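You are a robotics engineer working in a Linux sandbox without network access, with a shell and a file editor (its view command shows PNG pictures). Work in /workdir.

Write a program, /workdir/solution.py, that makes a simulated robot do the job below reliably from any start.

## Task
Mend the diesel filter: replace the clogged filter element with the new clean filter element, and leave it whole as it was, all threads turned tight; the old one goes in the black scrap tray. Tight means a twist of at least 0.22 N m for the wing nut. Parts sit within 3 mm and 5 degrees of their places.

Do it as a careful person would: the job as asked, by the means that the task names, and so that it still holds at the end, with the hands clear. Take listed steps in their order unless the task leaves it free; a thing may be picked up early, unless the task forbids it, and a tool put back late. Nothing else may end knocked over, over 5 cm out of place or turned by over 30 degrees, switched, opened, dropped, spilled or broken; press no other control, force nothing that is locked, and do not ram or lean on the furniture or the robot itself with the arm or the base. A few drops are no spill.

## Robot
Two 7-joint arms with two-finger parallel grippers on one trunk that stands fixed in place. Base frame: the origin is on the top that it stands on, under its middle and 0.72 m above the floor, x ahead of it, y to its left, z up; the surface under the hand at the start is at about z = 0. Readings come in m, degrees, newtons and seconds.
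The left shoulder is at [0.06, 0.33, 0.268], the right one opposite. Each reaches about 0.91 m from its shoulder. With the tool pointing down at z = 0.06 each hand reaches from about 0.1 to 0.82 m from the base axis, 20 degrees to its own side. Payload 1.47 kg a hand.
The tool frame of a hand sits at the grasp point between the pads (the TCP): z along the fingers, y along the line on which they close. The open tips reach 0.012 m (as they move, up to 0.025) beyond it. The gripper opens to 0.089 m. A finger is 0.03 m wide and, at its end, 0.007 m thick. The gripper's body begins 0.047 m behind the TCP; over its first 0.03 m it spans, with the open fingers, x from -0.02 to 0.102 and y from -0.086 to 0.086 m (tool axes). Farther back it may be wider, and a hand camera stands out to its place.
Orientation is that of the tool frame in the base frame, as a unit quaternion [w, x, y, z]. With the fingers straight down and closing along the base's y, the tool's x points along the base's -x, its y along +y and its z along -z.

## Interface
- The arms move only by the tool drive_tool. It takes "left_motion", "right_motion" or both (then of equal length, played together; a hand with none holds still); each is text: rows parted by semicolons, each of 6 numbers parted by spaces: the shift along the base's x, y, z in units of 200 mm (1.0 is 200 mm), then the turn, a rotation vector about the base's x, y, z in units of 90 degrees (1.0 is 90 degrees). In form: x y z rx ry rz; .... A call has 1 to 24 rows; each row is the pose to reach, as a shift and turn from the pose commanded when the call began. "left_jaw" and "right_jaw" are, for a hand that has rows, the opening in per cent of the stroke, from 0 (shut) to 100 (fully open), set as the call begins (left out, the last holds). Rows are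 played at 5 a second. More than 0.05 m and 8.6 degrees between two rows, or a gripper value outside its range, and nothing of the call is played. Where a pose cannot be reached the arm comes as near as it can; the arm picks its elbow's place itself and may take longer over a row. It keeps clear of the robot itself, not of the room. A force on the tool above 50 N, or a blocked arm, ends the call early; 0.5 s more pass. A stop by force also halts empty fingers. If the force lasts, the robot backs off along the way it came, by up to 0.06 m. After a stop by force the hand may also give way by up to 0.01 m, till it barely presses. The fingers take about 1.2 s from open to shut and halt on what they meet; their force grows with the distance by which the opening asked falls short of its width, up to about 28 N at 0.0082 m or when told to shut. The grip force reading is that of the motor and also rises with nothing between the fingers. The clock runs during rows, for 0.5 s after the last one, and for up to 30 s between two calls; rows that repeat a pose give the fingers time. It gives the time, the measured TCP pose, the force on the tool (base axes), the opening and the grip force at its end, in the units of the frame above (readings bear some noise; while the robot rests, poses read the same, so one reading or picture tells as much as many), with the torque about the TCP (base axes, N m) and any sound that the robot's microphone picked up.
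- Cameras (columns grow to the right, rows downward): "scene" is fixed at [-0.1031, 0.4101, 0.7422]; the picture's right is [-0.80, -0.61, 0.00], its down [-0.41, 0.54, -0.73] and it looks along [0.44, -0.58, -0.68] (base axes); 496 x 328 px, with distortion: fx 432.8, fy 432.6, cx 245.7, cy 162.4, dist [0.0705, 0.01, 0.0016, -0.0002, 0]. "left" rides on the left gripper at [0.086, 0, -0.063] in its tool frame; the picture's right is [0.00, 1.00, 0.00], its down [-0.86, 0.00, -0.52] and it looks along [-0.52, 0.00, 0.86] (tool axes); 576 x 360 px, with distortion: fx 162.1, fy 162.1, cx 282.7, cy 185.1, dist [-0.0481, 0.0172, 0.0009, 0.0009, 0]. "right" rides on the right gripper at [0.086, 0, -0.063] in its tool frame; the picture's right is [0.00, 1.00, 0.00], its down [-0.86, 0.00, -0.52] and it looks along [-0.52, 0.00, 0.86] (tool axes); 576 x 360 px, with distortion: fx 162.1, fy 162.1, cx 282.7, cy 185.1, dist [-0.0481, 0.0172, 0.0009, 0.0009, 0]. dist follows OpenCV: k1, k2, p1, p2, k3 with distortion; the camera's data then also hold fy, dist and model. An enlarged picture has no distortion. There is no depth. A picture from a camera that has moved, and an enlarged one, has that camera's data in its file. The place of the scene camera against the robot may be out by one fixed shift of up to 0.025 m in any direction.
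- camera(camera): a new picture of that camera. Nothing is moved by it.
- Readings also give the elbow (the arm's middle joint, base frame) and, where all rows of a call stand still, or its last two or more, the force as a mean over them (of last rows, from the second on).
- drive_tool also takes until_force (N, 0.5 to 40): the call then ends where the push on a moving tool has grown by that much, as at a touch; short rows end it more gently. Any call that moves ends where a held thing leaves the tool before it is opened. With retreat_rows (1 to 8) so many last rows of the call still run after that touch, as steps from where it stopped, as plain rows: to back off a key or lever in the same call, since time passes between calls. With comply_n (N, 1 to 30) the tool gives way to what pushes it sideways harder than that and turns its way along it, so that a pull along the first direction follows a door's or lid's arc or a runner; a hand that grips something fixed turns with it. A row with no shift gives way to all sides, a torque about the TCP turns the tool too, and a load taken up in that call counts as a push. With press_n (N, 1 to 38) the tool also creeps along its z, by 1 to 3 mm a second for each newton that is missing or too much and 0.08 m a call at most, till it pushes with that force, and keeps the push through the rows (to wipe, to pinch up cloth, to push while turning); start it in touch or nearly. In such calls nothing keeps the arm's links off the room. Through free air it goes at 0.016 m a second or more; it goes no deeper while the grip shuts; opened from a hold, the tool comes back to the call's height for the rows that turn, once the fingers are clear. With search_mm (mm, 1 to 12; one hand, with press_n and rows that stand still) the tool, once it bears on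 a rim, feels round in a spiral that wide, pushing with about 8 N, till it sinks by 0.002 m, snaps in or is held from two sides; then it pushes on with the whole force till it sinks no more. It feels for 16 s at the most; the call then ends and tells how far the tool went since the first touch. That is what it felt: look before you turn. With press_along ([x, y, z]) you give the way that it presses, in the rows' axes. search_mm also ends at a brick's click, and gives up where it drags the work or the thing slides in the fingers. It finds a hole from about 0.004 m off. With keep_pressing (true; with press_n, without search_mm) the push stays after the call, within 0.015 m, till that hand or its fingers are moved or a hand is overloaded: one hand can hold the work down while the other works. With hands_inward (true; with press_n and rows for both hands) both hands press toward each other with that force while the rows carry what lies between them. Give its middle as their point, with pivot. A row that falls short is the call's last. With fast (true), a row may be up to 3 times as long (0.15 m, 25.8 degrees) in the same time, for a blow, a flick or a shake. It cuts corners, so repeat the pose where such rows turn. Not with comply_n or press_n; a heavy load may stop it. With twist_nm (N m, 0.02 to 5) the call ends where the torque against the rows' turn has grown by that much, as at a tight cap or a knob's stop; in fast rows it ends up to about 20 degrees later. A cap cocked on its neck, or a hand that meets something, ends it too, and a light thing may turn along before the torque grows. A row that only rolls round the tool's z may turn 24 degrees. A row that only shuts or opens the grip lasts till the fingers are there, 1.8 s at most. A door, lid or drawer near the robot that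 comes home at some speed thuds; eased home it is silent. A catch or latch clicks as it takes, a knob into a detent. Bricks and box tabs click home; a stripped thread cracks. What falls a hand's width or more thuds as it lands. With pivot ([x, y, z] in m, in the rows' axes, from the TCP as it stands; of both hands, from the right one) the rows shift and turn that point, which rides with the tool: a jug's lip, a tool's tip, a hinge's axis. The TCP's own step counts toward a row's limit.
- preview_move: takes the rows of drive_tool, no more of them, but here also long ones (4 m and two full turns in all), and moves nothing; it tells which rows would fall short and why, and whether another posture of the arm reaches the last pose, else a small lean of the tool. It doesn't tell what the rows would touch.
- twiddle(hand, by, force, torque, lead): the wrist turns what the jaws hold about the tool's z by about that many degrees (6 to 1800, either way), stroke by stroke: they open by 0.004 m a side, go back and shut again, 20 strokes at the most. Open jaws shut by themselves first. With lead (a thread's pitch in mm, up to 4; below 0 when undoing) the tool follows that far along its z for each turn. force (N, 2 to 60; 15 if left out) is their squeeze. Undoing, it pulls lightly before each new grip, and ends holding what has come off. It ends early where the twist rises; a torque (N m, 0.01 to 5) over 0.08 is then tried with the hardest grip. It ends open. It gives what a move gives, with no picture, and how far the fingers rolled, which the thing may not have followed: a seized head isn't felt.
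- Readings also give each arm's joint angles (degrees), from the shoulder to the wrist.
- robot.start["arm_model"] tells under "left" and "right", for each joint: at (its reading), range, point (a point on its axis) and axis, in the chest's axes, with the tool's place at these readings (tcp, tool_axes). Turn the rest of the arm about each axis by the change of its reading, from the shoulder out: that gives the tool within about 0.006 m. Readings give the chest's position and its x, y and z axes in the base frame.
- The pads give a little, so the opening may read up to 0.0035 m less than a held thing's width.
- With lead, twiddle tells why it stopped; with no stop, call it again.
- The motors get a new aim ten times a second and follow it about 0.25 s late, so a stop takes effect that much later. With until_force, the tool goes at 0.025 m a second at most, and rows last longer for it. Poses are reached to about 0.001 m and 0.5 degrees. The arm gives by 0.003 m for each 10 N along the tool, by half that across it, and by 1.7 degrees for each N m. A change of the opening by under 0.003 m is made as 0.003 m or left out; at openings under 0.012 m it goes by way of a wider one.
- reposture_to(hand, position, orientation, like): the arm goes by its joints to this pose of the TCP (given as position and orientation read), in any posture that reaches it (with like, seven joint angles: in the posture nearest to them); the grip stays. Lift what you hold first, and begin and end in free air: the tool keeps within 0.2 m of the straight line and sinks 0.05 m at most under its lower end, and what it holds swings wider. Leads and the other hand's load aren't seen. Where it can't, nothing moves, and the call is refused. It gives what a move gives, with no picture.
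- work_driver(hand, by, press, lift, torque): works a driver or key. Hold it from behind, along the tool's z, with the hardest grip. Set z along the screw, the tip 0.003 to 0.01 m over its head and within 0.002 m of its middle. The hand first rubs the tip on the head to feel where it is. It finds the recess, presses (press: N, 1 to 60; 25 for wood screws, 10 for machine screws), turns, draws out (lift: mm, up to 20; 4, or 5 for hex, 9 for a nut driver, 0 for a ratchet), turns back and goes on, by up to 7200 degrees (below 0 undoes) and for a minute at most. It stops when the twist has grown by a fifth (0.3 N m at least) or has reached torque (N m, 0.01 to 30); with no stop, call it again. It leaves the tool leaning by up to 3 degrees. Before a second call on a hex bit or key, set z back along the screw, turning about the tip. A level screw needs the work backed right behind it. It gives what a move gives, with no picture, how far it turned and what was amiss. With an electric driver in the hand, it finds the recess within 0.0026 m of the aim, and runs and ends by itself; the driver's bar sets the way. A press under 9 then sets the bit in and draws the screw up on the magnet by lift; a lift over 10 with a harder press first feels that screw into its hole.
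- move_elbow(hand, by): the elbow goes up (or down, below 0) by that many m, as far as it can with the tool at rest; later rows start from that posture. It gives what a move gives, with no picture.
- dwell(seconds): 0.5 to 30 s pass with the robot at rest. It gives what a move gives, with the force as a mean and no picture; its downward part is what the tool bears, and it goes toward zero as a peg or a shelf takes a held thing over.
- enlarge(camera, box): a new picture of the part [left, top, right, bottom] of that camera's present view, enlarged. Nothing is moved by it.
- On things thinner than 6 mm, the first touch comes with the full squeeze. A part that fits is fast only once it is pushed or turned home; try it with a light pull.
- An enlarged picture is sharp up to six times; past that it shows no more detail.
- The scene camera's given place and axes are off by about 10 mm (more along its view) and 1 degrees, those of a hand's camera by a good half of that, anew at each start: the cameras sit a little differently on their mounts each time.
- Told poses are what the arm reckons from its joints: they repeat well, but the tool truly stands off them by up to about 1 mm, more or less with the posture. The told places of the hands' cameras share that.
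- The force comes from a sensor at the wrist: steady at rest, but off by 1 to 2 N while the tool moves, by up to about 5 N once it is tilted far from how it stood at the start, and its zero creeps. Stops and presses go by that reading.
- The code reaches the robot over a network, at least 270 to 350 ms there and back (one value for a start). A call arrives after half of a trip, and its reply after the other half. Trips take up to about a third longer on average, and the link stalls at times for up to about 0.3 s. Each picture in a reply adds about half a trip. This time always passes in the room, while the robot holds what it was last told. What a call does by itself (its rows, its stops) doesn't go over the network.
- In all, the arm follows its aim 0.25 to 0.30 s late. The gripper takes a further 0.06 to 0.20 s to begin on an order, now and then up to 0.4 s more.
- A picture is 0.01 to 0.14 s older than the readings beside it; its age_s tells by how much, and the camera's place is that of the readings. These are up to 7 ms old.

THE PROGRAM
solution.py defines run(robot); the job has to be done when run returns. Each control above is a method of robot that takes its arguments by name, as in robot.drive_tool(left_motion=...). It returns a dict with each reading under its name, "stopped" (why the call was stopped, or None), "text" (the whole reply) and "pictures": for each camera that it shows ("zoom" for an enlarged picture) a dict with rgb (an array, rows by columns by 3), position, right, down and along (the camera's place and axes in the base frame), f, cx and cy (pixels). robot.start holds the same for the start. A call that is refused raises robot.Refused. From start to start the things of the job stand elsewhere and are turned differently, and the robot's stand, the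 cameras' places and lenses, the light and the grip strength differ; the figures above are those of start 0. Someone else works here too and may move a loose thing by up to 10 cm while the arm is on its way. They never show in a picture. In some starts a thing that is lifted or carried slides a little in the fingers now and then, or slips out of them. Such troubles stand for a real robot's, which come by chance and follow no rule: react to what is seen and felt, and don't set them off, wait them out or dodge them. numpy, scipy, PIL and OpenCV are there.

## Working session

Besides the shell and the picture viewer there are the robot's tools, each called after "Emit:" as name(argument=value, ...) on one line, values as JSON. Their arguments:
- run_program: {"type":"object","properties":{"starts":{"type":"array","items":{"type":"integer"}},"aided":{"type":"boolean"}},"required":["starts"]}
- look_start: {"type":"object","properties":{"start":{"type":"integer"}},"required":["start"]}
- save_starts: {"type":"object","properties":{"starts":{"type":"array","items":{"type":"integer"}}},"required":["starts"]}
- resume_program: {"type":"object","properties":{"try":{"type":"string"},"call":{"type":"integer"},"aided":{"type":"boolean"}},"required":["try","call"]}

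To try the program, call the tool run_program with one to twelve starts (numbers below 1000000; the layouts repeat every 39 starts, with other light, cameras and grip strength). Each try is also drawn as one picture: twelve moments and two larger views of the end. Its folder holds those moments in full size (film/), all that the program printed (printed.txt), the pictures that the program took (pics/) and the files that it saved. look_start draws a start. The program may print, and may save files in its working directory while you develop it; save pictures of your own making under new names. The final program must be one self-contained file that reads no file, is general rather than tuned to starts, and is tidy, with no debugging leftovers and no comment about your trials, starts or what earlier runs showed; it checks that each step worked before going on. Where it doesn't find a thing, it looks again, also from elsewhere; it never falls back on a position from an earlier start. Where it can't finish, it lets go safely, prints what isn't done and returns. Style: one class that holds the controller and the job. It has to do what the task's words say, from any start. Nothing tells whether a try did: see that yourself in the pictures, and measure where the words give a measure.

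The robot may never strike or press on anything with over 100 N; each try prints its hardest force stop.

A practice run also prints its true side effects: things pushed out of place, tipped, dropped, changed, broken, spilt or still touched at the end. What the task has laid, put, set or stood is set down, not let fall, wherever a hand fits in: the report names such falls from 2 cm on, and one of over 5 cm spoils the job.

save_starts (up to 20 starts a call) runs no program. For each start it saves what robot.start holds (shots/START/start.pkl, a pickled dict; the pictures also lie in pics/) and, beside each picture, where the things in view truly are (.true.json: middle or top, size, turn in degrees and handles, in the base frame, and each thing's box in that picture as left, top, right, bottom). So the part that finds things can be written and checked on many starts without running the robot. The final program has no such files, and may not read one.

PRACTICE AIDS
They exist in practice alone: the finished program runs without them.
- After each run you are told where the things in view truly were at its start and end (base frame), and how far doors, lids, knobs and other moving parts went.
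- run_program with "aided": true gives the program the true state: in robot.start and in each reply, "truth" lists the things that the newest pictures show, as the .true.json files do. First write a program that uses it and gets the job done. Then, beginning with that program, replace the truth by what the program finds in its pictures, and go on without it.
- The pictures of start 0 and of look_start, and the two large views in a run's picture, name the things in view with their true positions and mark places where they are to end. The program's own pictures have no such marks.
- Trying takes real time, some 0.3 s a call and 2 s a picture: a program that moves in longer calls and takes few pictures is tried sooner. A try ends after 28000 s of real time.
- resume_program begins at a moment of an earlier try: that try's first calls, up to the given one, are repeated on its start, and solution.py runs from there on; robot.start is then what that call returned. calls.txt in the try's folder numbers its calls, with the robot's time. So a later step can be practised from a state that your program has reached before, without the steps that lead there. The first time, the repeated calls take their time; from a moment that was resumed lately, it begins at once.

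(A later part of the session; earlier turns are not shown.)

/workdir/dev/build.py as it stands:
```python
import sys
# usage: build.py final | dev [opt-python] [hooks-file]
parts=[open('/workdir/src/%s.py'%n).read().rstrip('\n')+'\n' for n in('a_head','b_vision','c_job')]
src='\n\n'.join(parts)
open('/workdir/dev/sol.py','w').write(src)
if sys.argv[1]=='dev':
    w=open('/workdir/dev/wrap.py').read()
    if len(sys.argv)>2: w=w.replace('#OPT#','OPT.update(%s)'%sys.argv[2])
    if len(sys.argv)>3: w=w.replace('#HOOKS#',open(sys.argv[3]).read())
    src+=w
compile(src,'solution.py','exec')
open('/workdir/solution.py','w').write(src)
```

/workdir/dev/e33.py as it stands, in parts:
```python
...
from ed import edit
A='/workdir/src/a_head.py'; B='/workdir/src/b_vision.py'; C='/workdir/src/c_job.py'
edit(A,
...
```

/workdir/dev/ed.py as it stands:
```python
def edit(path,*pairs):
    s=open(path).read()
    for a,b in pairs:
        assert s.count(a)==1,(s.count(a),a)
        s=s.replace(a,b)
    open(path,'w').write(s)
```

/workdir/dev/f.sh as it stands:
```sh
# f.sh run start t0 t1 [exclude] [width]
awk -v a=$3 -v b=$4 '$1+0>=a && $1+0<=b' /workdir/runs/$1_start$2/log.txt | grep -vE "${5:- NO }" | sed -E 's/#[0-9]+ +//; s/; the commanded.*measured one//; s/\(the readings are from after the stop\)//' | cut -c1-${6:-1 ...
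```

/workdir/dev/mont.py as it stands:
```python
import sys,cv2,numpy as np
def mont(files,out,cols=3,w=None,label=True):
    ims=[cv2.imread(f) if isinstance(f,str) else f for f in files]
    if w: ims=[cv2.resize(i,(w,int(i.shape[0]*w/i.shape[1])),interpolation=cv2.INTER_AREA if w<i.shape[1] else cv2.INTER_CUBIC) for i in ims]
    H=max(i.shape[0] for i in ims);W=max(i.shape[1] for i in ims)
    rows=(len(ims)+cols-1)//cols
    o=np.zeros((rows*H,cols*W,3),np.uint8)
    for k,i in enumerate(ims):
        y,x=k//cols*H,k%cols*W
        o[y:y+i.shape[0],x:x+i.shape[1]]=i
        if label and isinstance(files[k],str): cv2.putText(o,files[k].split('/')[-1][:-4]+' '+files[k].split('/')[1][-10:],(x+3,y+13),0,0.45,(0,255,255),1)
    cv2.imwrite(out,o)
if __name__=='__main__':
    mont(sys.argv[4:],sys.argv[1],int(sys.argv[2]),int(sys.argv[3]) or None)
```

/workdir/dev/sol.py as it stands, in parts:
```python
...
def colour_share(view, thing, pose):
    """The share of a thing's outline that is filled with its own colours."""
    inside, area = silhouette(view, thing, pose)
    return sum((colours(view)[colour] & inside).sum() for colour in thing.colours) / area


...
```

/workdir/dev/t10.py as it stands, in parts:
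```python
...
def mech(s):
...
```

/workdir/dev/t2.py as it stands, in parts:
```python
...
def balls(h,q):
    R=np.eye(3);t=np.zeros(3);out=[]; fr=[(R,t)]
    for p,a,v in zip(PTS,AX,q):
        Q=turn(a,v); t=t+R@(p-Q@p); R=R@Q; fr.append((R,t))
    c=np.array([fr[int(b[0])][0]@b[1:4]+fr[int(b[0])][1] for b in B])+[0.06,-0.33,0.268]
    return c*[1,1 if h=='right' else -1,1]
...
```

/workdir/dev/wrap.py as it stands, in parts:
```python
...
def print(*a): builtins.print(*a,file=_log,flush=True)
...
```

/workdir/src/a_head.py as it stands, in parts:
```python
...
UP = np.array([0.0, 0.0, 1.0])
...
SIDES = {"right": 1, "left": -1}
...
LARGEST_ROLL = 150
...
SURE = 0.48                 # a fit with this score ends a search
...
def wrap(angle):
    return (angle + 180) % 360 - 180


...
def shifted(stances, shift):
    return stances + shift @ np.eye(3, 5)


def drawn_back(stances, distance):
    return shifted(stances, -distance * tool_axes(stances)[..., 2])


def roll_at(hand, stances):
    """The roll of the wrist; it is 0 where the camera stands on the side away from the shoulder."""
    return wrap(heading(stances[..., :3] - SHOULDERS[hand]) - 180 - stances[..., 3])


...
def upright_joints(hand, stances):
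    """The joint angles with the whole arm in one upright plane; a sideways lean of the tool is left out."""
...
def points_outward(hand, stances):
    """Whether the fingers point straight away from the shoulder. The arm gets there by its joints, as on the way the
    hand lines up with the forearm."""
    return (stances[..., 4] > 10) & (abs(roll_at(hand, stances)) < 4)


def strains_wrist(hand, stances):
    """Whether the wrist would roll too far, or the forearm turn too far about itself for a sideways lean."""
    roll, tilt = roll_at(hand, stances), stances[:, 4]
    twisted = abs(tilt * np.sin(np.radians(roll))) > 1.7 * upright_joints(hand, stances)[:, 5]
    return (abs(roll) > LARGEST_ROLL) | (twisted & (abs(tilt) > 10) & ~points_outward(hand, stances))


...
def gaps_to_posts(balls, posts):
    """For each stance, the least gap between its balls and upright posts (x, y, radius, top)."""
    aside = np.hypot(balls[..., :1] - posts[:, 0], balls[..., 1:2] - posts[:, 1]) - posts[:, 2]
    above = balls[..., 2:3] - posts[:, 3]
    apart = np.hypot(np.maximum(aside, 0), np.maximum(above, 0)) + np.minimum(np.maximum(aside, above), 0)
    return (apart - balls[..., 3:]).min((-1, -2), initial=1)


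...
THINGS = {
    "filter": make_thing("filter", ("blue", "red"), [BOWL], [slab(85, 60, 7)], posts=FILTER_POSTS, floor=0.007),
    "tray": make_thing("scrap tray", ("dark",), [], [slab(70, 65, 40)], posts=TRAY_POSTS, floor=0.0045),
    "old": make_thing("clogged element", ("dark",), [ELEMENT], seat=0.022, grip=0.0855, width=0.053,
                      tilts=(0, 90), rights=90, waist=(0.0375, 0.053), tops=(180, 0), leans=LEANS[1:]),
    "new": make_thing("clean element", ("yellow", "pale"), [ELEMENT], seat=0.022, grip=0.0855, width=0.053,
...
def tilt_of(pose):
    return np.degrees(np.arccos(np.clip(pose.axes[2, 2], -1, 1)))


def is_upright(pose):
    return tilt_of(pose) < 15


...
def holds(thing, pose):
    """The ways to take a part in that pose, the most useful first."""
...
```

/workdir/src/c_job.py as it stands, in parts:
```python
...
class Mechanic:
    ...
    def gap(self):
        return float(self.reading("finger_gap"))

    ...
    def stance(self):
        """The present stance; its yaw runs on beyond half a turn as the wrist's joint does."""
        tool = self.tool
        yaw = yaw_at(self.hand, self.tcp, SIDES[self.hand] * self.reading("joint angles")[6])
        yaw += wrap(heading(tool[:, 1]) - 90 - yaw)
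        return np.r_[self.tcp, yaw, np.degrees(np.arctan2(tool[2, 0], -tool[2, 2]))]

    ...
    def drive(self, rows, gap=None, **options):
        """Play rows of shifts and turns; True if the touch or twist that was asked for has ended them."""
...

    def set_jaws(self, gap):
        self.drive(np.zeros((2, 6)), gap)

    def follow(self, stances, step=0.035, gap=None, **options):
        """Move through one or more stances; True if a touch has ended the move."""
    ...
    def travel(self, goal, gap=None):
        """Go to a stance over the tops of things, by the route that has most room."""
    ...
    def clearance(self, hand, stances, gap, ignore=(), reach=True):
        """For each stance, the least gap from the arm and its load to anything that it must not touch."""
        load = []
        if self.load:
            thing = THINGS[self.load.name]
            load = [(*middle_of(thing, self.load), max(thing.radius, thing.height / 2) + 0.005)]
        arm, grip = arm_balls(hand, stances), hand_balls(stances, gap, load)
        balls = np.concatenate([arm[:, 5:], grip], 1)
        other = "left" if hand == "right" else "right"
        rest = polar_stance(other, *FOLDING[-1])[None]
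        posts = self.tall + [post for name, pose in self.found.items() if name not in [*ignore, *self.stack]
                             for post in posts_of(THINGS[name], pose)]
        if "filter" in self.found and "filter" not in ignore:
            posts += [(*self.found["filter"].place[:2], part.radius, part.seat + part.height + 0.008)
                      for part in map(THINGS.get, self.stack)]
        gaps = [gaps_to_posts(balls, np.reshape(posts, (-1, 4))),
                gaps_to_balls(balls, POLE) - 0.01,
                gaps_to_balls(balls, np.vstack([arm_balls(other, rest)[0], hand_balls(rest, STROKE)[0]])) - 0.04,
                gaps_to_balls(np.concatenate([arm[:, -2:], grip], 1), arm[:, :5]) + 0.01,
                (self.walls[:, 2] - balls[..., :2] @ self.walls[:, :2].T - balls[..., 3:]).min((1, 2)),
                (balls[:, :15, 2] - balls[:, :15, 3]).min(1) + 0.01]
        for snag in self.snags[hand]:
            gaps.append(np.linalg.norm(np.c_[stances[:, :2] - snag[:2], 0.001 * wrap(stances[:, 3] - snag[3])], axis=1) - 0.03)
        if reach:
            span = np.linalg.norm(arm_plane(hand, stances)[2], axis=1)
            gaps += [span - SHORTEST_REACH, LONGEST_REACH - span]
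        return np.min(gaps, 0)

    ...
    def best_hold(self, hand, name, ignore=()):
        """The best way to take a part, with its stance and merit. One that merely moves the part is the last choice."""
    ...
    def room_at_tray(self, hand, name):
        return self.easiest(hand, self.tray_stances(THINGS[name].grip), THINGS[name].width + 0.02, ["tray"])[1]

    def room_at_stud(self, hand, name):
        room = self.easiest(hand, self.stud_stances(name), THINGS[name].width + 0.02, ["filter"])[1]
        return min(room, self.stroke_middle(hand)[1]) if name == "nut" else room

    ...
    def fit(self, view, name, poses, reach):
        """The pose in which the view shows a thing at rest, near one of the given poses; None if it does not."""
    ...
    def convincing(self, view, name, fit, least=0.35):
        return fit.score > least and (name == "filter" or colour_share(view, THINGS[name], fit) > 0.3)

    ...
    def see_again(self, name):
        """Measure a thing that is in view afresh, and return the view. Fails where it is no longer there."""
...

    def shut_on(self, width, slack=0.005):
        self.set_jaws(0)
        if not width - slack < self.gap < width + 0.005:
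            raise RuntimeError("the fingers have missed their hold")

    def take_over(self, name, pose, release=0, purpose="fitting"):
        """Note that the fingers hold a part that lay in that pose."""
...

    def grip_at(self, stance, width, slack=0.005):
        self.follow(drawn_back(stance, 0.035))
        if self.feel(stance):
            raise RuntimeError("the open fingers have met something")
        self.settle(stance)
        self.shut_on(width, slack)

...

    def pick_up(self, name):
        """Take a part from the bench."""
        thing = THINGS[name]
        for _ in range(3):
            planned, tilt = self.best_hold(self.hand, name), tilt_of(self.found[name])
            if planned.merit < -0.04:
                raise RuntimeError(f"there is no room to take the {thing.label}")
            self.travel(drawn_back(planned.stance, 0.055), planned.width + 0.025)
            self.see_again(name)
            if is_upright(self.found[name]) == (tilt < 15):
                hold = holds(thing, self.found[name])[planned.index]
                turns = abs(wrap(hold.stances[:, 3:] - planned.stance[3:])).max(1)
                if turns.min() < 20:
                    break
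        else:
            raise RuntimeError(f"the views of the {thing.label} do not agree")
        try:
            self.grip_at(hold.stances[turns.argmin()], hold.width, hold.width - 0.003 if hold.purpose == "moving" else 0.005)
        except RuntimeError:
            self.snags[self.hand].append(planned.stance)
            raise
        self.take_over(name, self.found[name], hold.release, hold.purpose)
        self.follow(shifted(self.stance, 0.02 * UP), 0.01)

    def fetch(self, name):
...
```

```bash
cd /workdir && sh dev/f.sh 026 0 810 900 zzz 170 | head -70
```

```text
 827 fit[94] nut NO s=0.56 c=0.26 [296.6 -8.8 0.0] y57 t0 err=[0.6 -0.8 -0.5] tilt=0
 827 fit[94] nut NO s=0.20 c=0.30 [277.4 -13.5 9.0] y151 t90 err=[-13.1 4.6 -3.0] tilt=0
 827 fit[94] nut NO s=0.17 c=0.16 [283.7 -18.7 14.1] y13 t123 err=[-10.2 -20.1 -4.2] tilt=0
 827 fit[94] nut NO s=0.15 c=0.21 [294.8 -10.1 23.0] y-65 t180 err=[-1.2 -2.1 -0.5] tilt=0
 827 FAIL pick_up the wing nut is not where it was p=[327.6 -3.2 82.4] yaw=-170 roll=41 tilt=-33 F=[ 0.5 -0.1 -0.4] Tz=0.00 gap=69.9 j3=10
 827 back_off
 834 put_on nut
 837 fit[95] nut NO s=0.11 c=0.22 [196.8 2.4 139.6] y-117 t0 err=[-99.2 10.4 139.1] tilt=0
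 837 fit[95] nut NO s=0.20 c=0.18 [194.6 9.6 158.2] y-127 t5 err=[-101.4 16.7 157.6] tilt=0
 844 recognise nut
 844 fit[97] nut NO s=0.17 c=0.26 [539.3 1.4 0.0] y71 t0 err=[243.3 9.4 -0.5] tilt=0
 844 fit[97] nut NO s=0.47 c=0.14 [538.8 -34.2 9.0] y134 t90 err=[251.0 -18.2 -3.0] tilt=0
 844 fit[97] nut NO s=0.00 c=0.06 [557.4 -37.9 14.1] y-175 t123 err=[260.5 -20.3 -4.2] tilt=0
 844 fit[97] nut NO s=0.00 c=0.06 [554.9 -17.9 23.0] y-179 t180 err=[258.9 -9.9 -0.5] tilt=0
 844 fit[98] nut NO s=0.20 c=0.29 [537.9 51.9 0.0] y72 t0 err=[241.9 59.9 -0.5] tilt=0
 844 fit[98] nut NO s=0.13 c=0.12 [534.4 25.7 9.0] y103 t90 err=[249.6 36.3 -3.0] tilt=0
 844 fit[98] nut NO s=0.00 c=0.08 [555.8 22.2 14.1] y-175 t123 err=[259.0 39.8 -4.2] tilt=0
 844 fit[98] nut NO s=0.00 c=0.07 [554.5 35.7 23.0] y-179 t180 err=[258.5 43.7 -0.5] tilt=0
 844 fit[99] nut ok s=0.54 c=0.61 [295.7 -7.8 0.0] y57 t0 err=[-0.3 0.2 -0.5] tilt=0
 844 fit[99] nut NO s=0.25 c=0.40 [300.0 -16.7 9.0] y-153 t90 err=[-1.2 1.6 -3.0] tilt=0
 844 fit[99] nut NO s=0.29 c=0.41 [296.1 -8.3 14.1] y-153 t123 err=[-4.3 8.3 -4.2] tilt=0
 844 fit[99] nut ok s=0.47 c=0.52 [297.8 -10.4 23.0] y-142 t180 err=[1.8 -2.4 -0.5] tilt=0
 844 fit[100] nut NO s=0.15 c=0.00 [149.4 30.8 0.0] y65 t0 err=[-146.6 38.8 -0.5] tilt=0
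 844 fit[100] nut NO s=0.31 c=0.30 [137.5 64.3 9.0] y-33 t90 err=[-164.7 62.6 -3.0] tilt=0
 844 fit[100] nut NO s=0.32 c=0.23 [104.7 39.0 14.1] y94 t123 err=[-181.7 47.8 -4.2] tilt=0
 844 fit[100] nut NO s=0.32 c=0.38 [123.5 52.6 23.0] y-84 t180 err=[-172.5 60.6 -0.5] tilt=0
 844 fit[101] nut NO s=0.18 c=0.53 [-49.1 -254.3 0.0] y154 t0 err=[-345.1 -246.3 -0.5] tilt=0
 844 fit[101] nut ok s=0.36 c=0.89 [-64.0 -247.5 1.6] y6 t77 err=[-359.7 -250.8 -7.9] tilt=0
 844 fit[101] nut NO s=0.21 c=0.76 [-54.3 -261.5 14.1] y-133 t123 err=[-357.4 -247.0 -4.2] tilt=0
 844 fit[101] nut NO s=0.14 c=0.90 [-76.8 -250.0 23.0] y-176 t180 err=[-372.8 -242.0 -0.5] tilt=0
 844 fit[102] nut NO s=0.10 c=0.73 [-110.7 463.0 0.0] y130 t0 err=[-406.7 471.0 -0.5] tilt=0
 844 fit[102] nut NO s=0.11 c=1.04 [-117.4 467.9 9.0] y130 t90 err=[-404.6 483.3 -3.0] tilt=0
 844 fit[102] nut NO s=0.10 c=1.03 [-95.2 452.1 14.1] y86 t123 err=[-381.6 459.4 -4.2] tilt=0
 844 fit[102] nut NO s=0.10 c=0.94 [-88.4 447.4 23.0] y-79 t180 err=[-384.4 455.4 -0.5] tilt=0
 844 fit[103] nut NO s=0.19 c=0.65 [205.9 -45.8 7.0] y47 t0 err=[-90.1 -37.8 6.5] tilt=0
 844 fit[103] nut NO s=0.11 c=0.00 [210.8 -89.7 16.0] y163 t90 err=[-81.8 -70.7 4.0] tilt=0
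 844 fit[103] nut NO s=0.19 c=0.00 [216.1 -58.9 21.1] y-11 t123 err=[-81.6 -60.4 2.8] tilt=0
 844 fit[103] nut NO s=0.19 c=0.79 [206.5 -44.3 30.0] y-120 t180 err=[-89.5 -36.3 6.5] tilt=0
 844 fit[104] nut NO s=0.27 c=0.69 [161.8 -33.9 7.0] y120 t0 err=[-134.2 -25.9 6.5] tilt=0
 844 fit[104] nut NO s=0.35 c=0.49 [156.3 -21.4 16.0] y-28 t90 err=[-145.2 -23.5 4.0] tilt=0
 844 fit[104] nut NO s=0.34 c=0.31 [138.2 -18.1 21.1] y72 t123 err=[-148.6 -13.1 2.8] tilt=0
 844 fit[104] nut NO s=0.26 c=0.37 [147.7 -22.1 30.0] y-156 t180 err=[-148.3 -14.1 6.5] tilt=0
 844 fit[105] nut NO s=0.27 c=0.60 [230.8 36.4 7.0] y103 t0 err=[-65.2 44.4 6.5] tilt=0
 844 fit[105] nut NO s=0.14 c=0.52 [222.3 30.8 16.0] y135 t90 err=[-65.6 47.0 4.0] tilt=0
 844 fit[105] nut NO s=0.21 c=0.63 [228.2 27.8 21.1] y164 t123 err=[-65.2 45.0 2.8] tilt=0
 844 fit[105] nut NO s=0.19 c=0.58 [234.2 31.4 30.0] y-69 t180 err=[-61.8 39.4 6.5] tilt=0
 844 fit[106] nut NO s=0.19 c=0.34 [192.5 65.3 7.0] y9 t0 err=[-103.5 73.3 6.5] tilt=0
 844 fit[106] nut NO s=0.31 c=0.03 [171.5 70.7 16.0] y145 t90 err=[-117.9 88.2 4.0] tilt=0
 844 fit[106] nut NO s=0.24 c=0.00 [152.1 37.5 21.1] y62 t123 err=[-135.3 41.1 2.8] tilt=0
 844 fit[106] nut NO s=0.15 c=0.06 [177.7 76.7 30.0] y-64 t180 err=[-118.3 84.7 6.5] tilt=0
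 844 choose nut {'right': (35, 35), 'left': (35, 35)}
 844 use right
 844 fetch nut
 844 pick_up nut
 844 hold moving [297.1 -7.6 36.9] roll 44 tilt -33 release -33 merit -2.9
 876 fit[107] nut NO s=0.56 c=0.26 [295.7 -8.6 0.0] y57 t0 err=[-0.3 -0.6 -0.5] tilt=0
 876 fit[107] nut NO s=0.23 c=0.31 [276.3 -13.6 9.0] y152 t90 err=[-14.3 4.5 -3.0] tilt=0
 876 fit[107] nut NO s=0.17 c=0.16 [282.6 -18.6 14.1] y13 t123 err=[-11.2 -20.0 -4.2] tilt=0
 876 fit[107] nut NO s=0.16 c=0.24 [290.4 -11.7 23.0] y-56 t180 err=[-5.6 -3.7 -0.5] tilt=0
 876 FAIL pick_up the wing nut is not where it was p=[326.8 -2.3 83.5] yaw=-170 roll=41 tilt=-33 F=[ 0.5 -0.6 -0.3] Tz=-0.05 gap=69.9 j3=10
 876 back_off
 882 put_on nut
 885 fit[108] nut NO s=0.11 c=0.22 [196.8 2.4 139.4] y-117 t0 err=[-99.2 10.4 138.9] tilt=0
 885 fit[108] nut NO s=0.11 c=0.19 [201.3 8.3 149.8] y70 t1 err=[-94.9 16.2 149.3] tilt=0
 892 recognise nut
 892 fit[110] nut NO s=0.36 c=0.24 [546.3 -17.1 0.0] y114 t0 err=[250.3 -9.1 -0.5] tilt=0
 892 fit[110] nut NO s=0.63 c=0.09 [544.8 -21.0 9.0] y135 t90 err=[256.9 -4.8 -3.0] tilt=0
 892 fit[110] nut NO s=0.00 c=0.12 [557.3 -29.5 14.1] y-174 t123 err=[260.4 -11.9 -4.2] tilt=0
 892 fit[110] nut NO s=0.00 c=0.11 [555.7 -16.1 23.0] y-179 t180 err=[259.7 -8.1 -0.5] tilt=0
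 892 fit[111] nut ok s=0.55 c=0.60 [296.5 -8.6 0.0] y57 t0 err=[0.5 -0.6 -0.5] tilt=0
```

```bash
cd /workdir && sh dev/f.sh 026 13 1030 1110 zzz 170 | head -60
```

```text
1042 recognise nut
1042 fit[115] nut ok s=0.37 c=0.57 [327.3 -165.0 0.0] y2 t0 err=[-1.7 5.0 -0.5] tilt=180
1042 fit[115] nut NO s=0.27 c=0.15 [344.2 -163.9 9.0] y168 t90 err=[17.7 17.3 -3.0] tilt=180
1042 fit[115] nut ok s=0.35 c=0.43 [328.3 -166.7 14.1] y-149 t123 err=[-5.7 11.6 -4.2] tilt=180
1042 fit[115] nut ok s=0.60 c=0.55 [329.6 -168.7 23.0] y-172 t180 err=[0.6 1.3 -0.5] tilt=180
1042 choose nut {'right': (35, 35), 'left': (-25, -40)}
1042 use right
1042 fetch nut
1042 pick_up nut
1042 hold moving [329.6 -168.7 32.6] roll -19 tilt 0 release 0 merit -3.1
1052 fit[116] nut NO s=0.13 c=0.82 [312.1 -158.7 0.0] y2 t0 err=[-16.9 11.3 -0.5] tilt=180
1052 fit[116] nut NO s=0.17 c=0.84 [316.1 -155.2 9.0] y-27 t90 err=[-18.0 4.6 -3.0] tilt=180
1052 fit[116] nut NO s=0.20 c=0.81 [318.7 -155.9 14.1] y-43 t123 err=[-16.9 7.1 -4.2] tilt=180
1052 fit[116] nut NO s=0.27 c=0.82 [319.0 -155.2 23.0] y-14 t180 err=[-10.0 14.8 -0.5] tilt=180
1052 fit[116] nut NO s=0.26 c=0.80 [319.1 -155.3 23.0] y-172 t180 err=[-9.9 14.7 -0.5] tilt=180
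1052 FAIL pick_up the wing nut is not where it was p=[329.5 -169.1 87.5] yaw=-130 roll=-19 tilt=0 F=[ 0.8 -0.2 -0.1] Tz=0.01 gap=70.4 j3=11
1052 back_off
1059 put_on nut
1060 fit[117] nut NO s=0.13 c=0.32 [229.2 -253.4 139.2] y120 t0 err=[-99.8 -83.4 138.7] tilt=180
1060 fit[117] nut NO s=0.17 c=0.37 [222.8 -255.0 130.4] y-74 t3 err=[-106.1 -85.6 129.9] tilt=180
1068 elbow [ 20.4 -28.7  13.7 111.2   6.9  96.8  33.3]
1068 recognise nut
1068 fit[119] nut ok s=0.43 c=0.64 [327.5 -170.6 0.0] y2 t0 err=[-1.5 -0.6 -0.5] tilt=180
1068 fit[119] nut NO s=0.32 c=0.57 [351.1 -179.5 9.0] y-154 t90 err=[17.0 0.8 -3.0] tilt=180
1068 fit[119] nut NO s=0.24 c=0.40 [329.3 -170.2 14.1] y-77 t123 err=[-9.1 -2.4 -4.2] tilt=180
1068 fit[119] nut ok s=0.48 c=0.71 [328.8 -169.5 23.0] y-177 t180 err=[-0.2 0.5 -0.5] tilt=180
1068 fit[120] nut NO s=0.13 c=0.03 [240.2 -159.7 0.0] y152 t0 err=[-88.8 10.3 -0.5] tilt=180
1068 fit[120] nut NO s=0.20 c=0.01 [263.3 -187.1 9.0] y-65 t90 err=[-76.2 -21.9 -3.0] tilt=180
1068 fit[120] nut NO s=0.20 c=0.02 [237.6 -158.4 14.1] y-14 t123 err=[-93.7 2.2 -4.2] tilt=180
1068 fit[120] nut NO s=0.17 c=0.02 [251.6 -171.5 23.0] y-71 t180 err=[-77.4 -1.5 -0.5] tilt=180
1068 fit[121] nut NO s=0.15 c=0.00 [186.5 -290.5 0.0] y97 t0 err=[-142.5 -120.5 -0.5] tilt=180
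1068 fit[121] nut NO s=0.35 c=0.37 [171.2 -310.6 9.0] y-138 t90 err=[-165.5 -132.1 -3.0] tilt=180
1068 fit[121] nut NO s=0.33 c=0.07 [127.3 -309.1 14.1] y103 t123 err=[-192.4 -136.9 -4.2] tilt=180
1068 fit[121] nut NO s=0.24 c=0.37 [167.5 -306.1 23.0] y0 t180 err=[-161.5 -136.1 -0.5] tilt=180
1068 fit[122] nut NO s=0.08 c=1.00 [336.1 -779.6 0.0] y42 t0 err=[7.1 -609.6 -0.5] tilt=180
1068 fit[122] nut NO s=0.10 c=0.88 [332.6 -769.8 9.0] y50 t90 err=[12.3 -607.2 -3.0] tilt=180
1068 fit[122] nut NO s=0.11 c=0.44 [351.4 -785.7 14.1] y128 t123 err=[29.9 -609.7 -4.2] tilt=180
1068 fit[122] nut NO s=0.13 c=0.01 [358.0 -745.1 23.0] y-137 t180 err=[29.0 -575.1 -0.5] tilt=180
1068 fit[123] nut NO s=0.20 c=0.50 [484.5 -82.9 0.0] y140 t0 err=[155.5 87.1 -0.5] tilt=180
1068 fit[123] nut NO s=0.30 c=0.72 [481.5 -72.6 9.0] y147 t90 err=[158.7 107.1 -3.0] tilt=180
1068 fit[123] nut NO s=0.20 c=0.52 [482.4 -91.0 14.1] y154 t123 err=[157.6 87.6 -4.2] tilt=180
1068 fit[123] nut NO s=0.19 c=0.87 [472.6 -61.0 23.0] y-34 t180 err=[143.6 109.0 -0.5] tilt=180
1068 fit[124] nut NO s=0.19 c=0.46 [210.5 -199.8 0.0] y122 t0 err=[-118.5 -29.8 -0.5] tilt=180
1068 fit[124] nut NO s=0.26 c=0.01 [213.8 -164.4 9.0] y-152 t90 err=[-120.5 15.8 -3.0] tilt=180
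1068 fit[124] nut NO s=0.31 c=0.08 [191.2 -188.5 14.1] y109 t123 err=[-128.6 -15.3 -4.2] tilt=180
1068 fit[124] nut NO s=0.16 c=0.08 [199.1 -183.6 23.0] y-10 t180 err=[-129.9 -13.6 -0.5] tilt=180
1068 fit[125] nut NO s=0.18 c=0.33 [269.9 -296.6 7.0] y126 t0 err=[-59.1 -126.6 6.5] tilt=180
1068 fit[125] nut NO s=0.20 c=0.01 [317.3 -284.5 16.0] y-90 t90 err=[-23.2 -114.5 4.0] tilt=180
1068 fit[125] nut NO s=0.22 c=0.01 [314.1 -291.7 21.1] y-105 t123 err=[-24.2 -119.2 2.8] tilt=180
1068 fit[125] nut NO s=0.15 c=0.61 [273.7 -274.7 30.0] y-56 t180 err=[-55.3 -104.7 6.5] tilt=180
1068 fit[126] nut NO s=0.17 c=0.00 [191.4 -288.2 7.0] y136 t0 err=[-137.6 -118.2 6.5] tilt=180
1068 fit[126] nut NO s=0.35 c=0.17 [219.0 -317.7 16.0] y48 t90 err=[-101.5 -155.4 4.0] tilt=180
1068 fit[126] nut NO s=0.29 c=0.04 [218.8 -342.2 21.1] y119 t123 err=[-101.8 -167.4 2.8] tilt=180
1068 fit[126] nut NO s=0.16 c=0.07 [208.9 -331.3 30.0] y-133 t180 err=[-120.1 -161.3 6.5] tilt=180
1068 fit[127] nut NO s=0.23 c=0.61 [228.3 -204.1 7.0] y153 t0 err=[-100.7 -34.1 6.5] tilt=180
1068 fit[127] nut NO s=0.26 c=0.77 [212.8 -223.0 16.0] y141 t90 err=[-109.0 -44.0 4.0] tilt=180
1068 fit[127] nut NO s=0.21 c=0.53 [224.0 -208.5 21.1] y112 t123 err=[-96.0 -34.9 2.8] tilt=180
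1068 fit[127] nut NO s=0.23 c=0.50 [232.3 -202.4 30.0] y-24 t180 err=[-96.7 -32.4 6.5] tilt=180
1068 fit[128] nut NO s=0.21 c=0.57 [190.8 -224.7 7.0] y81 t0 err=[-138.2 -54.7 6.5] tilt=180
1068 fit[128] nut NO s=0.32 c=0.34 [161.4 -224.7 16.0] y42 t90 err=[-159.9 -63.2 4.0] tilt=180
```

```bash
cd /workdir && python3 dev/ov.py 026_start0:94,99 026_start13:116,115
```

```text
(no output)
```

View /workdir/dev/m.png

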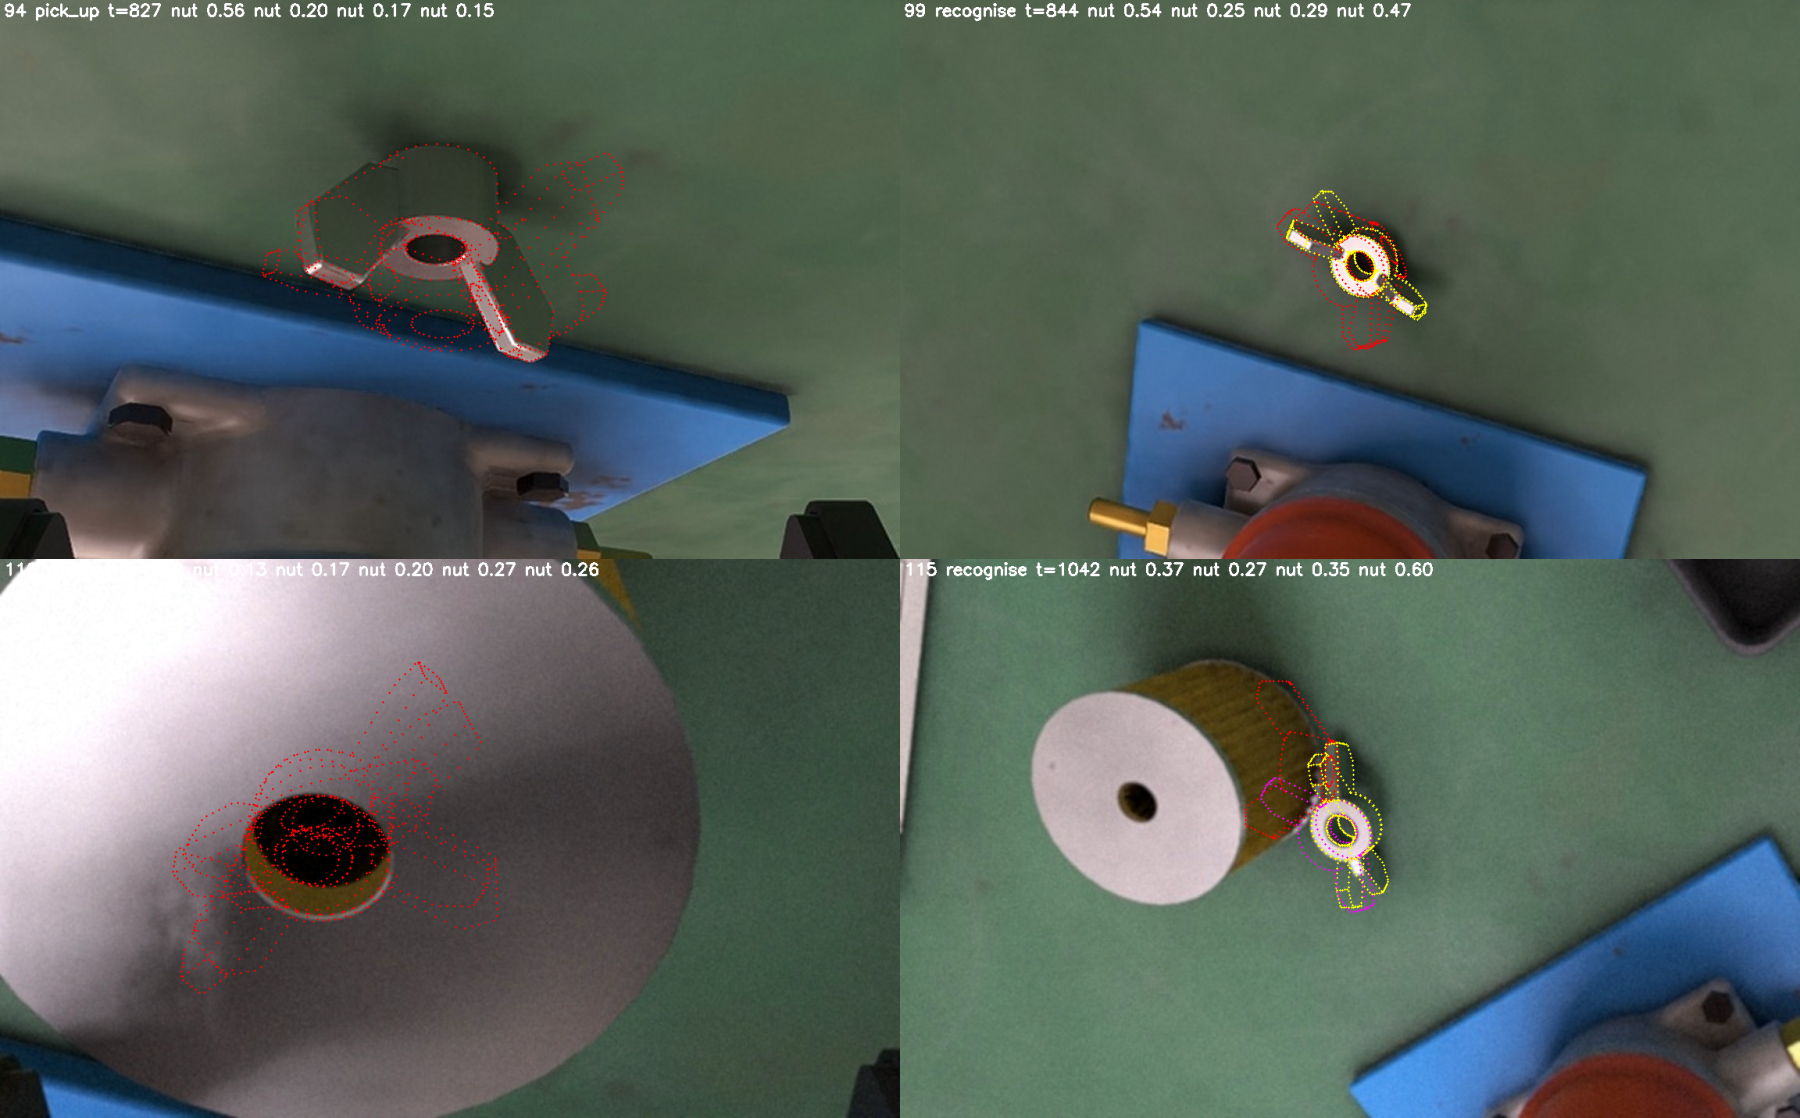

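```bash
cd /workdir && cp -r src src_v4 && cat > /tmp/e.py <<'EOF'
import sys; sys.path.insert(0,'/workdir/dev')
from ed import edit
edit('/workdir/src/c_job.py',
('''        gaps = [gaps_to_posts(balls, np.reshape(posts, (-1, 4))),''',
'''        to_walls = (self.walls[:, 2] - balls[..., :2] @ self.walls[:, :2].T - balls[..., 3:]).min((1, 2))
        to_walls -= 0.0015 * sideways_lean(hand, stances)
        gaps = [np.minimum(to_walls, 4 * to_walls),
                gaps_to_posts(balls, np.reshape(posts, (-1, 4))),'''),
('''                (self.walls[:, 2] - balls[..., :2] @ self.walls[:, :2].T - balls[..., 3:]).min((1, 2)),
''',''),
('''        return fit.score > least and (name == "filter" or colour_share(view, THINGS[name], fit) > 0.3)''',
'''        """Whether the edges fit and the colours agree; less colour will do where the edges fit for sure."""
        least_share = 0.2 if fit.score > SURE else 0.3
        return fit.score > least and (name == "filter" or colour_share(view, THINGS[name], fit) > least_share)'''),
('''    def shut_on(self, width, slack=0.005):
        self.set_jaws(0)
        if not width - slack < self.gap < width + 0.005:
''','''    def shut_on(self, width, purpose="fitting"):
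        """Shut the fingers and check their gap. On a fallen or cramped part the hand gives way as they shut."""
        self.set_jaws(0, **({} if purpose == "fitting" else dict(comply_n=6)))
        if not (0.003 if purpose == "moving" else width - 0.005) < self.gap < width + 0.005:
'''),
('''    def set_jaws(self, gap):
        self.drive(np.zeros((2, 6)), gap)''','''    def set_jaws(self, gap, **options):
        self.drive(np.zeros((2, 6)), gap, **options)'''),
('''    def grip_at(self, stance, width, slack=0.005):''','''    def grip_at(self, stance, width, purpose="fitting"):'''),
('''        self.shut_on(width, slack)''','''        self.shut_on(width, purpose)'''),
('''        """Take a part from the bench."""
        thing = THINGS[name]
        for _ in range(3):
            planned, tilt = self.best_hold(self.hand, name), tilt_of(self.found[name])
            if planned.merit < -0.04:
                raise RuntimeError(f"there is no room to take the {thing.label}")
            self.travel(drawn_back(planned.stance, 0.055), planned.width + 0.025)
            self.see_again(name)
            if is_upright(self.found[name]) == (tilt < 15):
                hold = holds(thing, self.found[name])[planned.index]
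                turns = abs(wrap(hold.stances[:, 3:] - planned.stance[3:])).max(1)
                if turns.min() < 20:
                    break
        else:
            raise RuntimeError(f"the views of the {thing.label} do not agree")
        try:
            self.grip_at(hold.stances[turns.argmin()], hold.width, hold.width - 0.003 if hold.purpose == "moving" else 0.005)
        except RuntimeError:
            self.snags[self.hand].append(planned.stance)
            raise
        self.take_over(name, self.found[name], hold.release, hold.purpose)
        self.follow(shifted(self.stance, 0.02 * UP), 0.01)
''','''        """Take a part from the bench. A stance from which it cannot be seen or gripped is avoided from then on."""
        for _ in range(3):
            planned = self.best_hold(self.hand, name)
            if planned.merit < -0.04:
                raise RuntimeError(f"there is no room to take the {THINGS[name].label}")
            self.travel(drawn_back(planned.stance, 0.055), planned.width + 0.025)
            try:
                if self.take_as_planned(name, planned):
                    return self.follow(shifted(self.stance, 0.02 * UP), 0.01)
            except RuntimeError:
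                self.snags[self.hand].append(planned.stance)
                raise
        raise RuntimeError(f"the views of the {THINGS[name].label} do not agree")
'''),
('''    def pick_up(self, name):''','''    def take_as_planned(self, name, planned):
        """Measure a part from close by and grip it; False if it turns out to need another hold."""
        was_upright = is_upright(self.found[name])
        self.see_again(name)
        if is_upright(self.found[name]) != was_upright:
            return False
        hold = holds(THINGS[name], self.found[name])[planned.index]
        turns = abs(wrap(hold.stances[:, 3:] - planned.stance[3:])).max(1)
        if turns.min() > 20:
            return False
        self.grip_at(hold.stances[turns.argmin()], hold.width, hold.purpose)
        self.take_over(name, self.found[name], hold.release, hold.purpose)
        return True

    def pick_up(self, name):'''),
)
edit('/workdir/src/a_head.py',
('''def strains_wrist(hand, stances):
    """Whether the wrist would roll too far, or the forearm turn too far about itself for a sideways lean."""
    roll, tilt = roll_at(hand, stances), stances[:, 4]
    twisted = abs(tilt * np.sin(np.radians(roll))) > 1.7 * upright_joints(hand, stances)[:, 5]
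    return (abs(roll) > LARGEST_ROLL) | (twisted & (abs(tilt) > 10) & ~points_outward(hand, stances))
''','''def sideways_lean(hand, stances):
    """How far the tool leans out of the arm's plane, which makes the elbow swing aside."""
    return abs(stances[:, 4] * np.sin(np.radians(roll_at(hand, stances))))


def strains_wrist(hand, stances):
    """Whether the wrist would roll too far, or the forearm turn too far about itself for a sideways lean."""
    twisted = (sideways_lean(hand, stances) > 1.7 * upright_joints(hand, stances)[:, 5]) & (abs(stances[:, 4]) > 10)
    return (abs(roll_at(hand, stances)) > LARGEST_ROLL) | (twisted & ~points_outward(hand, stances))
'''))
EOF
python3 /tmp/e.py && python3 dev/build.py final && cat > dev/t17.py <<'EOF'
import sys; sys.path.insert(0,'/workdir/dev')
from t10 import *
for s in range(39):
    m,th=mech(s)
    out='%2d'%s
    for h in SIDES:
        out+=' | '+h[0]
        if 'filter' in m.found: out+=' stud %4.0f nut %4.0f'%(1000*m.room_at_stud(h,'new'),1000*m.room_at_stud(h,'nut'))
        if 'tray' in m.found: out+=' tray %4.0f'%(1000*m.room_at_tray(h,'old'))
        if 'new' in m.found:
            b=m.best_hold(h,'new')
            out+=' new %7s %5.0f roll %4.0f tilt %3.0f'%(b.purpose,b.merit*1000,roll_at(h,b.stance),b.stance[4])
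    print(out)
EOF
python3 dev/t17.py
```

```text
 0 | r stud   35 nut   35 tray   35 new fitting    35 roll    4 tilt   0 | l stud   35 nut   35 tray   35 new fitting    35 roll   -2 tilt   0
 1 | r stud   35 nut   35 tray   35 new  moving    -1 roll   91 tilt -33 | l stud   35 nut   35 tray -135 new fitting    30 roll   43 tilt   0
 2 | r stud    4 nut   35 tray   35 new fitting    35 roll   23 tilt   0 | l stud  -12 nut  -25 tray  -84 new fitting    35 roll -127 tilt   0
 3 | r stud   35 nut   35 tray   18 new fitting    35 roll    2 tilt   0 | l stud   35 nut   35 tray   29 new fitting    35 roll    2 tilt   0
 4 | r stud   35 nut   35 tray   35 new fitting    35 roll    1 tilt   0 | l stud   35 nut   35 tray   35 new fitting    35 roll    5 tilt   0
 5 | r stud   35 nut   35 tray   35 new fitting    35 roll   -4 tilt   0 | l stud   26 nut   17 tray    4 new fitting    35 roll   -4 tilt   0
 6 | r stud   15 nut   35 tray   35 new fitting    35 roll   22 tilt   0 | l stud   -1 nut  -13 tray  -93 new fitting    35 roll   -9 tilt   0
 7 | r stud   35 nut   35 tray   35 new fitting    35 roll    3 tilt   0 | l stud   30 nut   20 tray -136 new fitting    35 roll   -2 tilt   0
 8 | r stud   35 nut   35 tray -116 new fitting    35 roll   -2 tilt   0 | l stud   35 nut   35 tray   35 new fitting    35 roll   -2 tilt   0
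 9 | r stud   35 nut   35 new  moving   -14 roll  116 tilt -20 | l stud   35 nut   35 new  moving    -1 roll  135 tilt  33
10 | r stud   35 nut   35 tray   24 new fitting    35 roll    3 tilt   0 | l stud   35 nut   35 tray   25 new fitting    35 roll    5 tilt   0
11 | r stud   35 nut   35 tray   25 new fitting    15 roll   -3 tilt   0 | l stud   35 nut   35 tray   33 new fitting    12 roll   -2 tilt   0
12 | r stud    3 nut   35 tray   35 new fitting    21 roll  102 tilt   0 | l stud  -19 nut  -33 tray  -17 new fitting    21 roll  -63 tilt   0
13 | r stud    5 nut   35 tray   35 new fitting    35 roll    2 tilt   0 | l stud  -12 nut  -25 tray  -39 new fitting    35 roll   -0 tilt   0
14 | r stud   35 nut   35 new fitting   -38 roll   28 tilt   0 | l stud   35 nut   35 new  moving    -0 roll    2 tilt -33
15 | r stud   35 nut   35 tray   24 new fitting    35 roll   -2 tilt   0 | l stud   35 nut   35 tray   33 new fitting    35 roll    5 tilt   0
16 | r stud   35 nut   35 tray   35 new fitting    35 roll    4 tilt   0 | l stud   35 nut   34 tray -101 new fitting    35 roll   -2 tilt   0
17 | r stud   16 nut   35 tray   35 new fitting    35 roll   -2 tilt   0 | l stud    0 nut  -12 tray  -50 new fitting    35 roll   -1 tilt   0
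18 | r stud   35 nut   35 tray   14 new  moving    -4 roll   75 tilt -33 | l stud   35 nut   35 tray   35 new  moving    -0 roll    1 tilt -20
19 | r stud   15 nut   35 tray   35 new fitting    35 roll   -5 tilt   0 | l stud    7 nut   -6 tray -165 new fitting    35 roll    1 tilt   0
20 | r stud   35 nut   35 tray   19 new fitting    35 roll   -2 tilt   0 | l stud   35 nut   35 tray  -33 new fitting    35 roll   35 tilt   0
21 | r stud   35 nut   35 tray   35 new fitting    26 roll    4 tilt   0 | l stud   35 nut   35 tray   35 new fitting    27 roll   -2 tilt   0
22 | r stud   35 nut   35 tray    7 new  moving   -19 roll    2 tilt  33 | l stud   35 nut   35 tray    7 new  moving    -0 roll  -10 tilt -20
23 | r stud   35 nut   35 tray   35 new  moving    -2 roll   92 tilt  33 | l stud   35 nut   35 tray -140 new  moving    -8 roll  -45 tilt -33
24 | r stud   35 nut   35 tray   -3 new  moving   -11 roll   86 tilt -33 | l stud   35 nut   35 tray   31 new  moving    -0 roll   -1 tilt -20
25 | r stud   35 nut   35 tray   10 new fitting    35 roll   39 tilt   0 | l stud   17 nut    6 tray  -14 new fitting    35 roll  -51 tilt   0
26 | r stud   -3 nut  -15 tray   21 new fitting    35 roll    3 tilt   0 | l stud   17 nut   35 tray   35 new fitting    35 roll   -2 tilt   0
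27 | r stud   35 nut   35 new  moving    -6 roll   55 tilt -33 | l stud   35 nut   35 new  moving    -0 roll   -3 tilt -20
28 | r stud   35 nut   35 tray   35 new fitting    27 roll  117 tilt   0 | l stud   35 nut   35 tray  -43 new fitting    27 roll  -41 tilt   0
29 | r stud   35 nut   35 new fitting    35 roll   -3 tilt   0 | l stud   35 nut   35 new fitting    35 roll    4 tilt   0
30 | r stud   35 nut   35 tray   32 new fitting    27 roll  -37 tilt   0 | l stud   35 nut   35 tray   35 new fitting    10 roll  -23 tilt   0
31 | r stud   35 nut   35 tray   28 new fitting    26 roll   15 tilt   0 | l stud   35 nut   35 tray   27 new fitting    11 roll    5 tilt   0
32 | r stud   35 nut   35 new  moving    -0 roll  121 tilt -20 | l stud   35 nut   35 new fitting    32 roll   -4 tilt   0
33 | r stud   35 nut   35 tray   13 new  moving    -9 roll -105 tilt  33 | l stud   35 nut   35 tray   35 new  moving    -0 roll   15 tilt -20
34 | r stud   35 nut   35 tray   35 new fitting    35 roll    2 tilt   0 | l stud   35 nut   35 tray  -87 new fitting    35 roll    4 tilt   0
35 | r stud   35 nut   35 tray   17 new fitting    25 roll   -0 tilt   0 | l stud   35 nut   35 tray   16 new fitting    20 roll    4 tilt   0
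36 | r stud   35 nut   35 tray   35 new fitting    35 roll   -1 tilt   0 | l stud   35 nut   35 tray   35 new fitting    35 roll   36 tilt   0
37 | r stud   35 nut   35 tray   -2 new fitting    35 roll    5 tilt   0 | l stud   23 nut   12 tray   -4 new fitting    35 roll   -1 tilt   0
38 | r stud   35 nut   35 tray   21 new fitting    22 roll   -4 tilt   0 | l stud   35 nut   35 tray   31 new fitting    22 roll   -1 tilt   0
```

```bash
cd /workdir && python3 dev/build.py dev "dict(jpg=1)" && df -h /workdir | tail -1
```

```text
/dev/vda        252G  4.5G   77G   6% /
```

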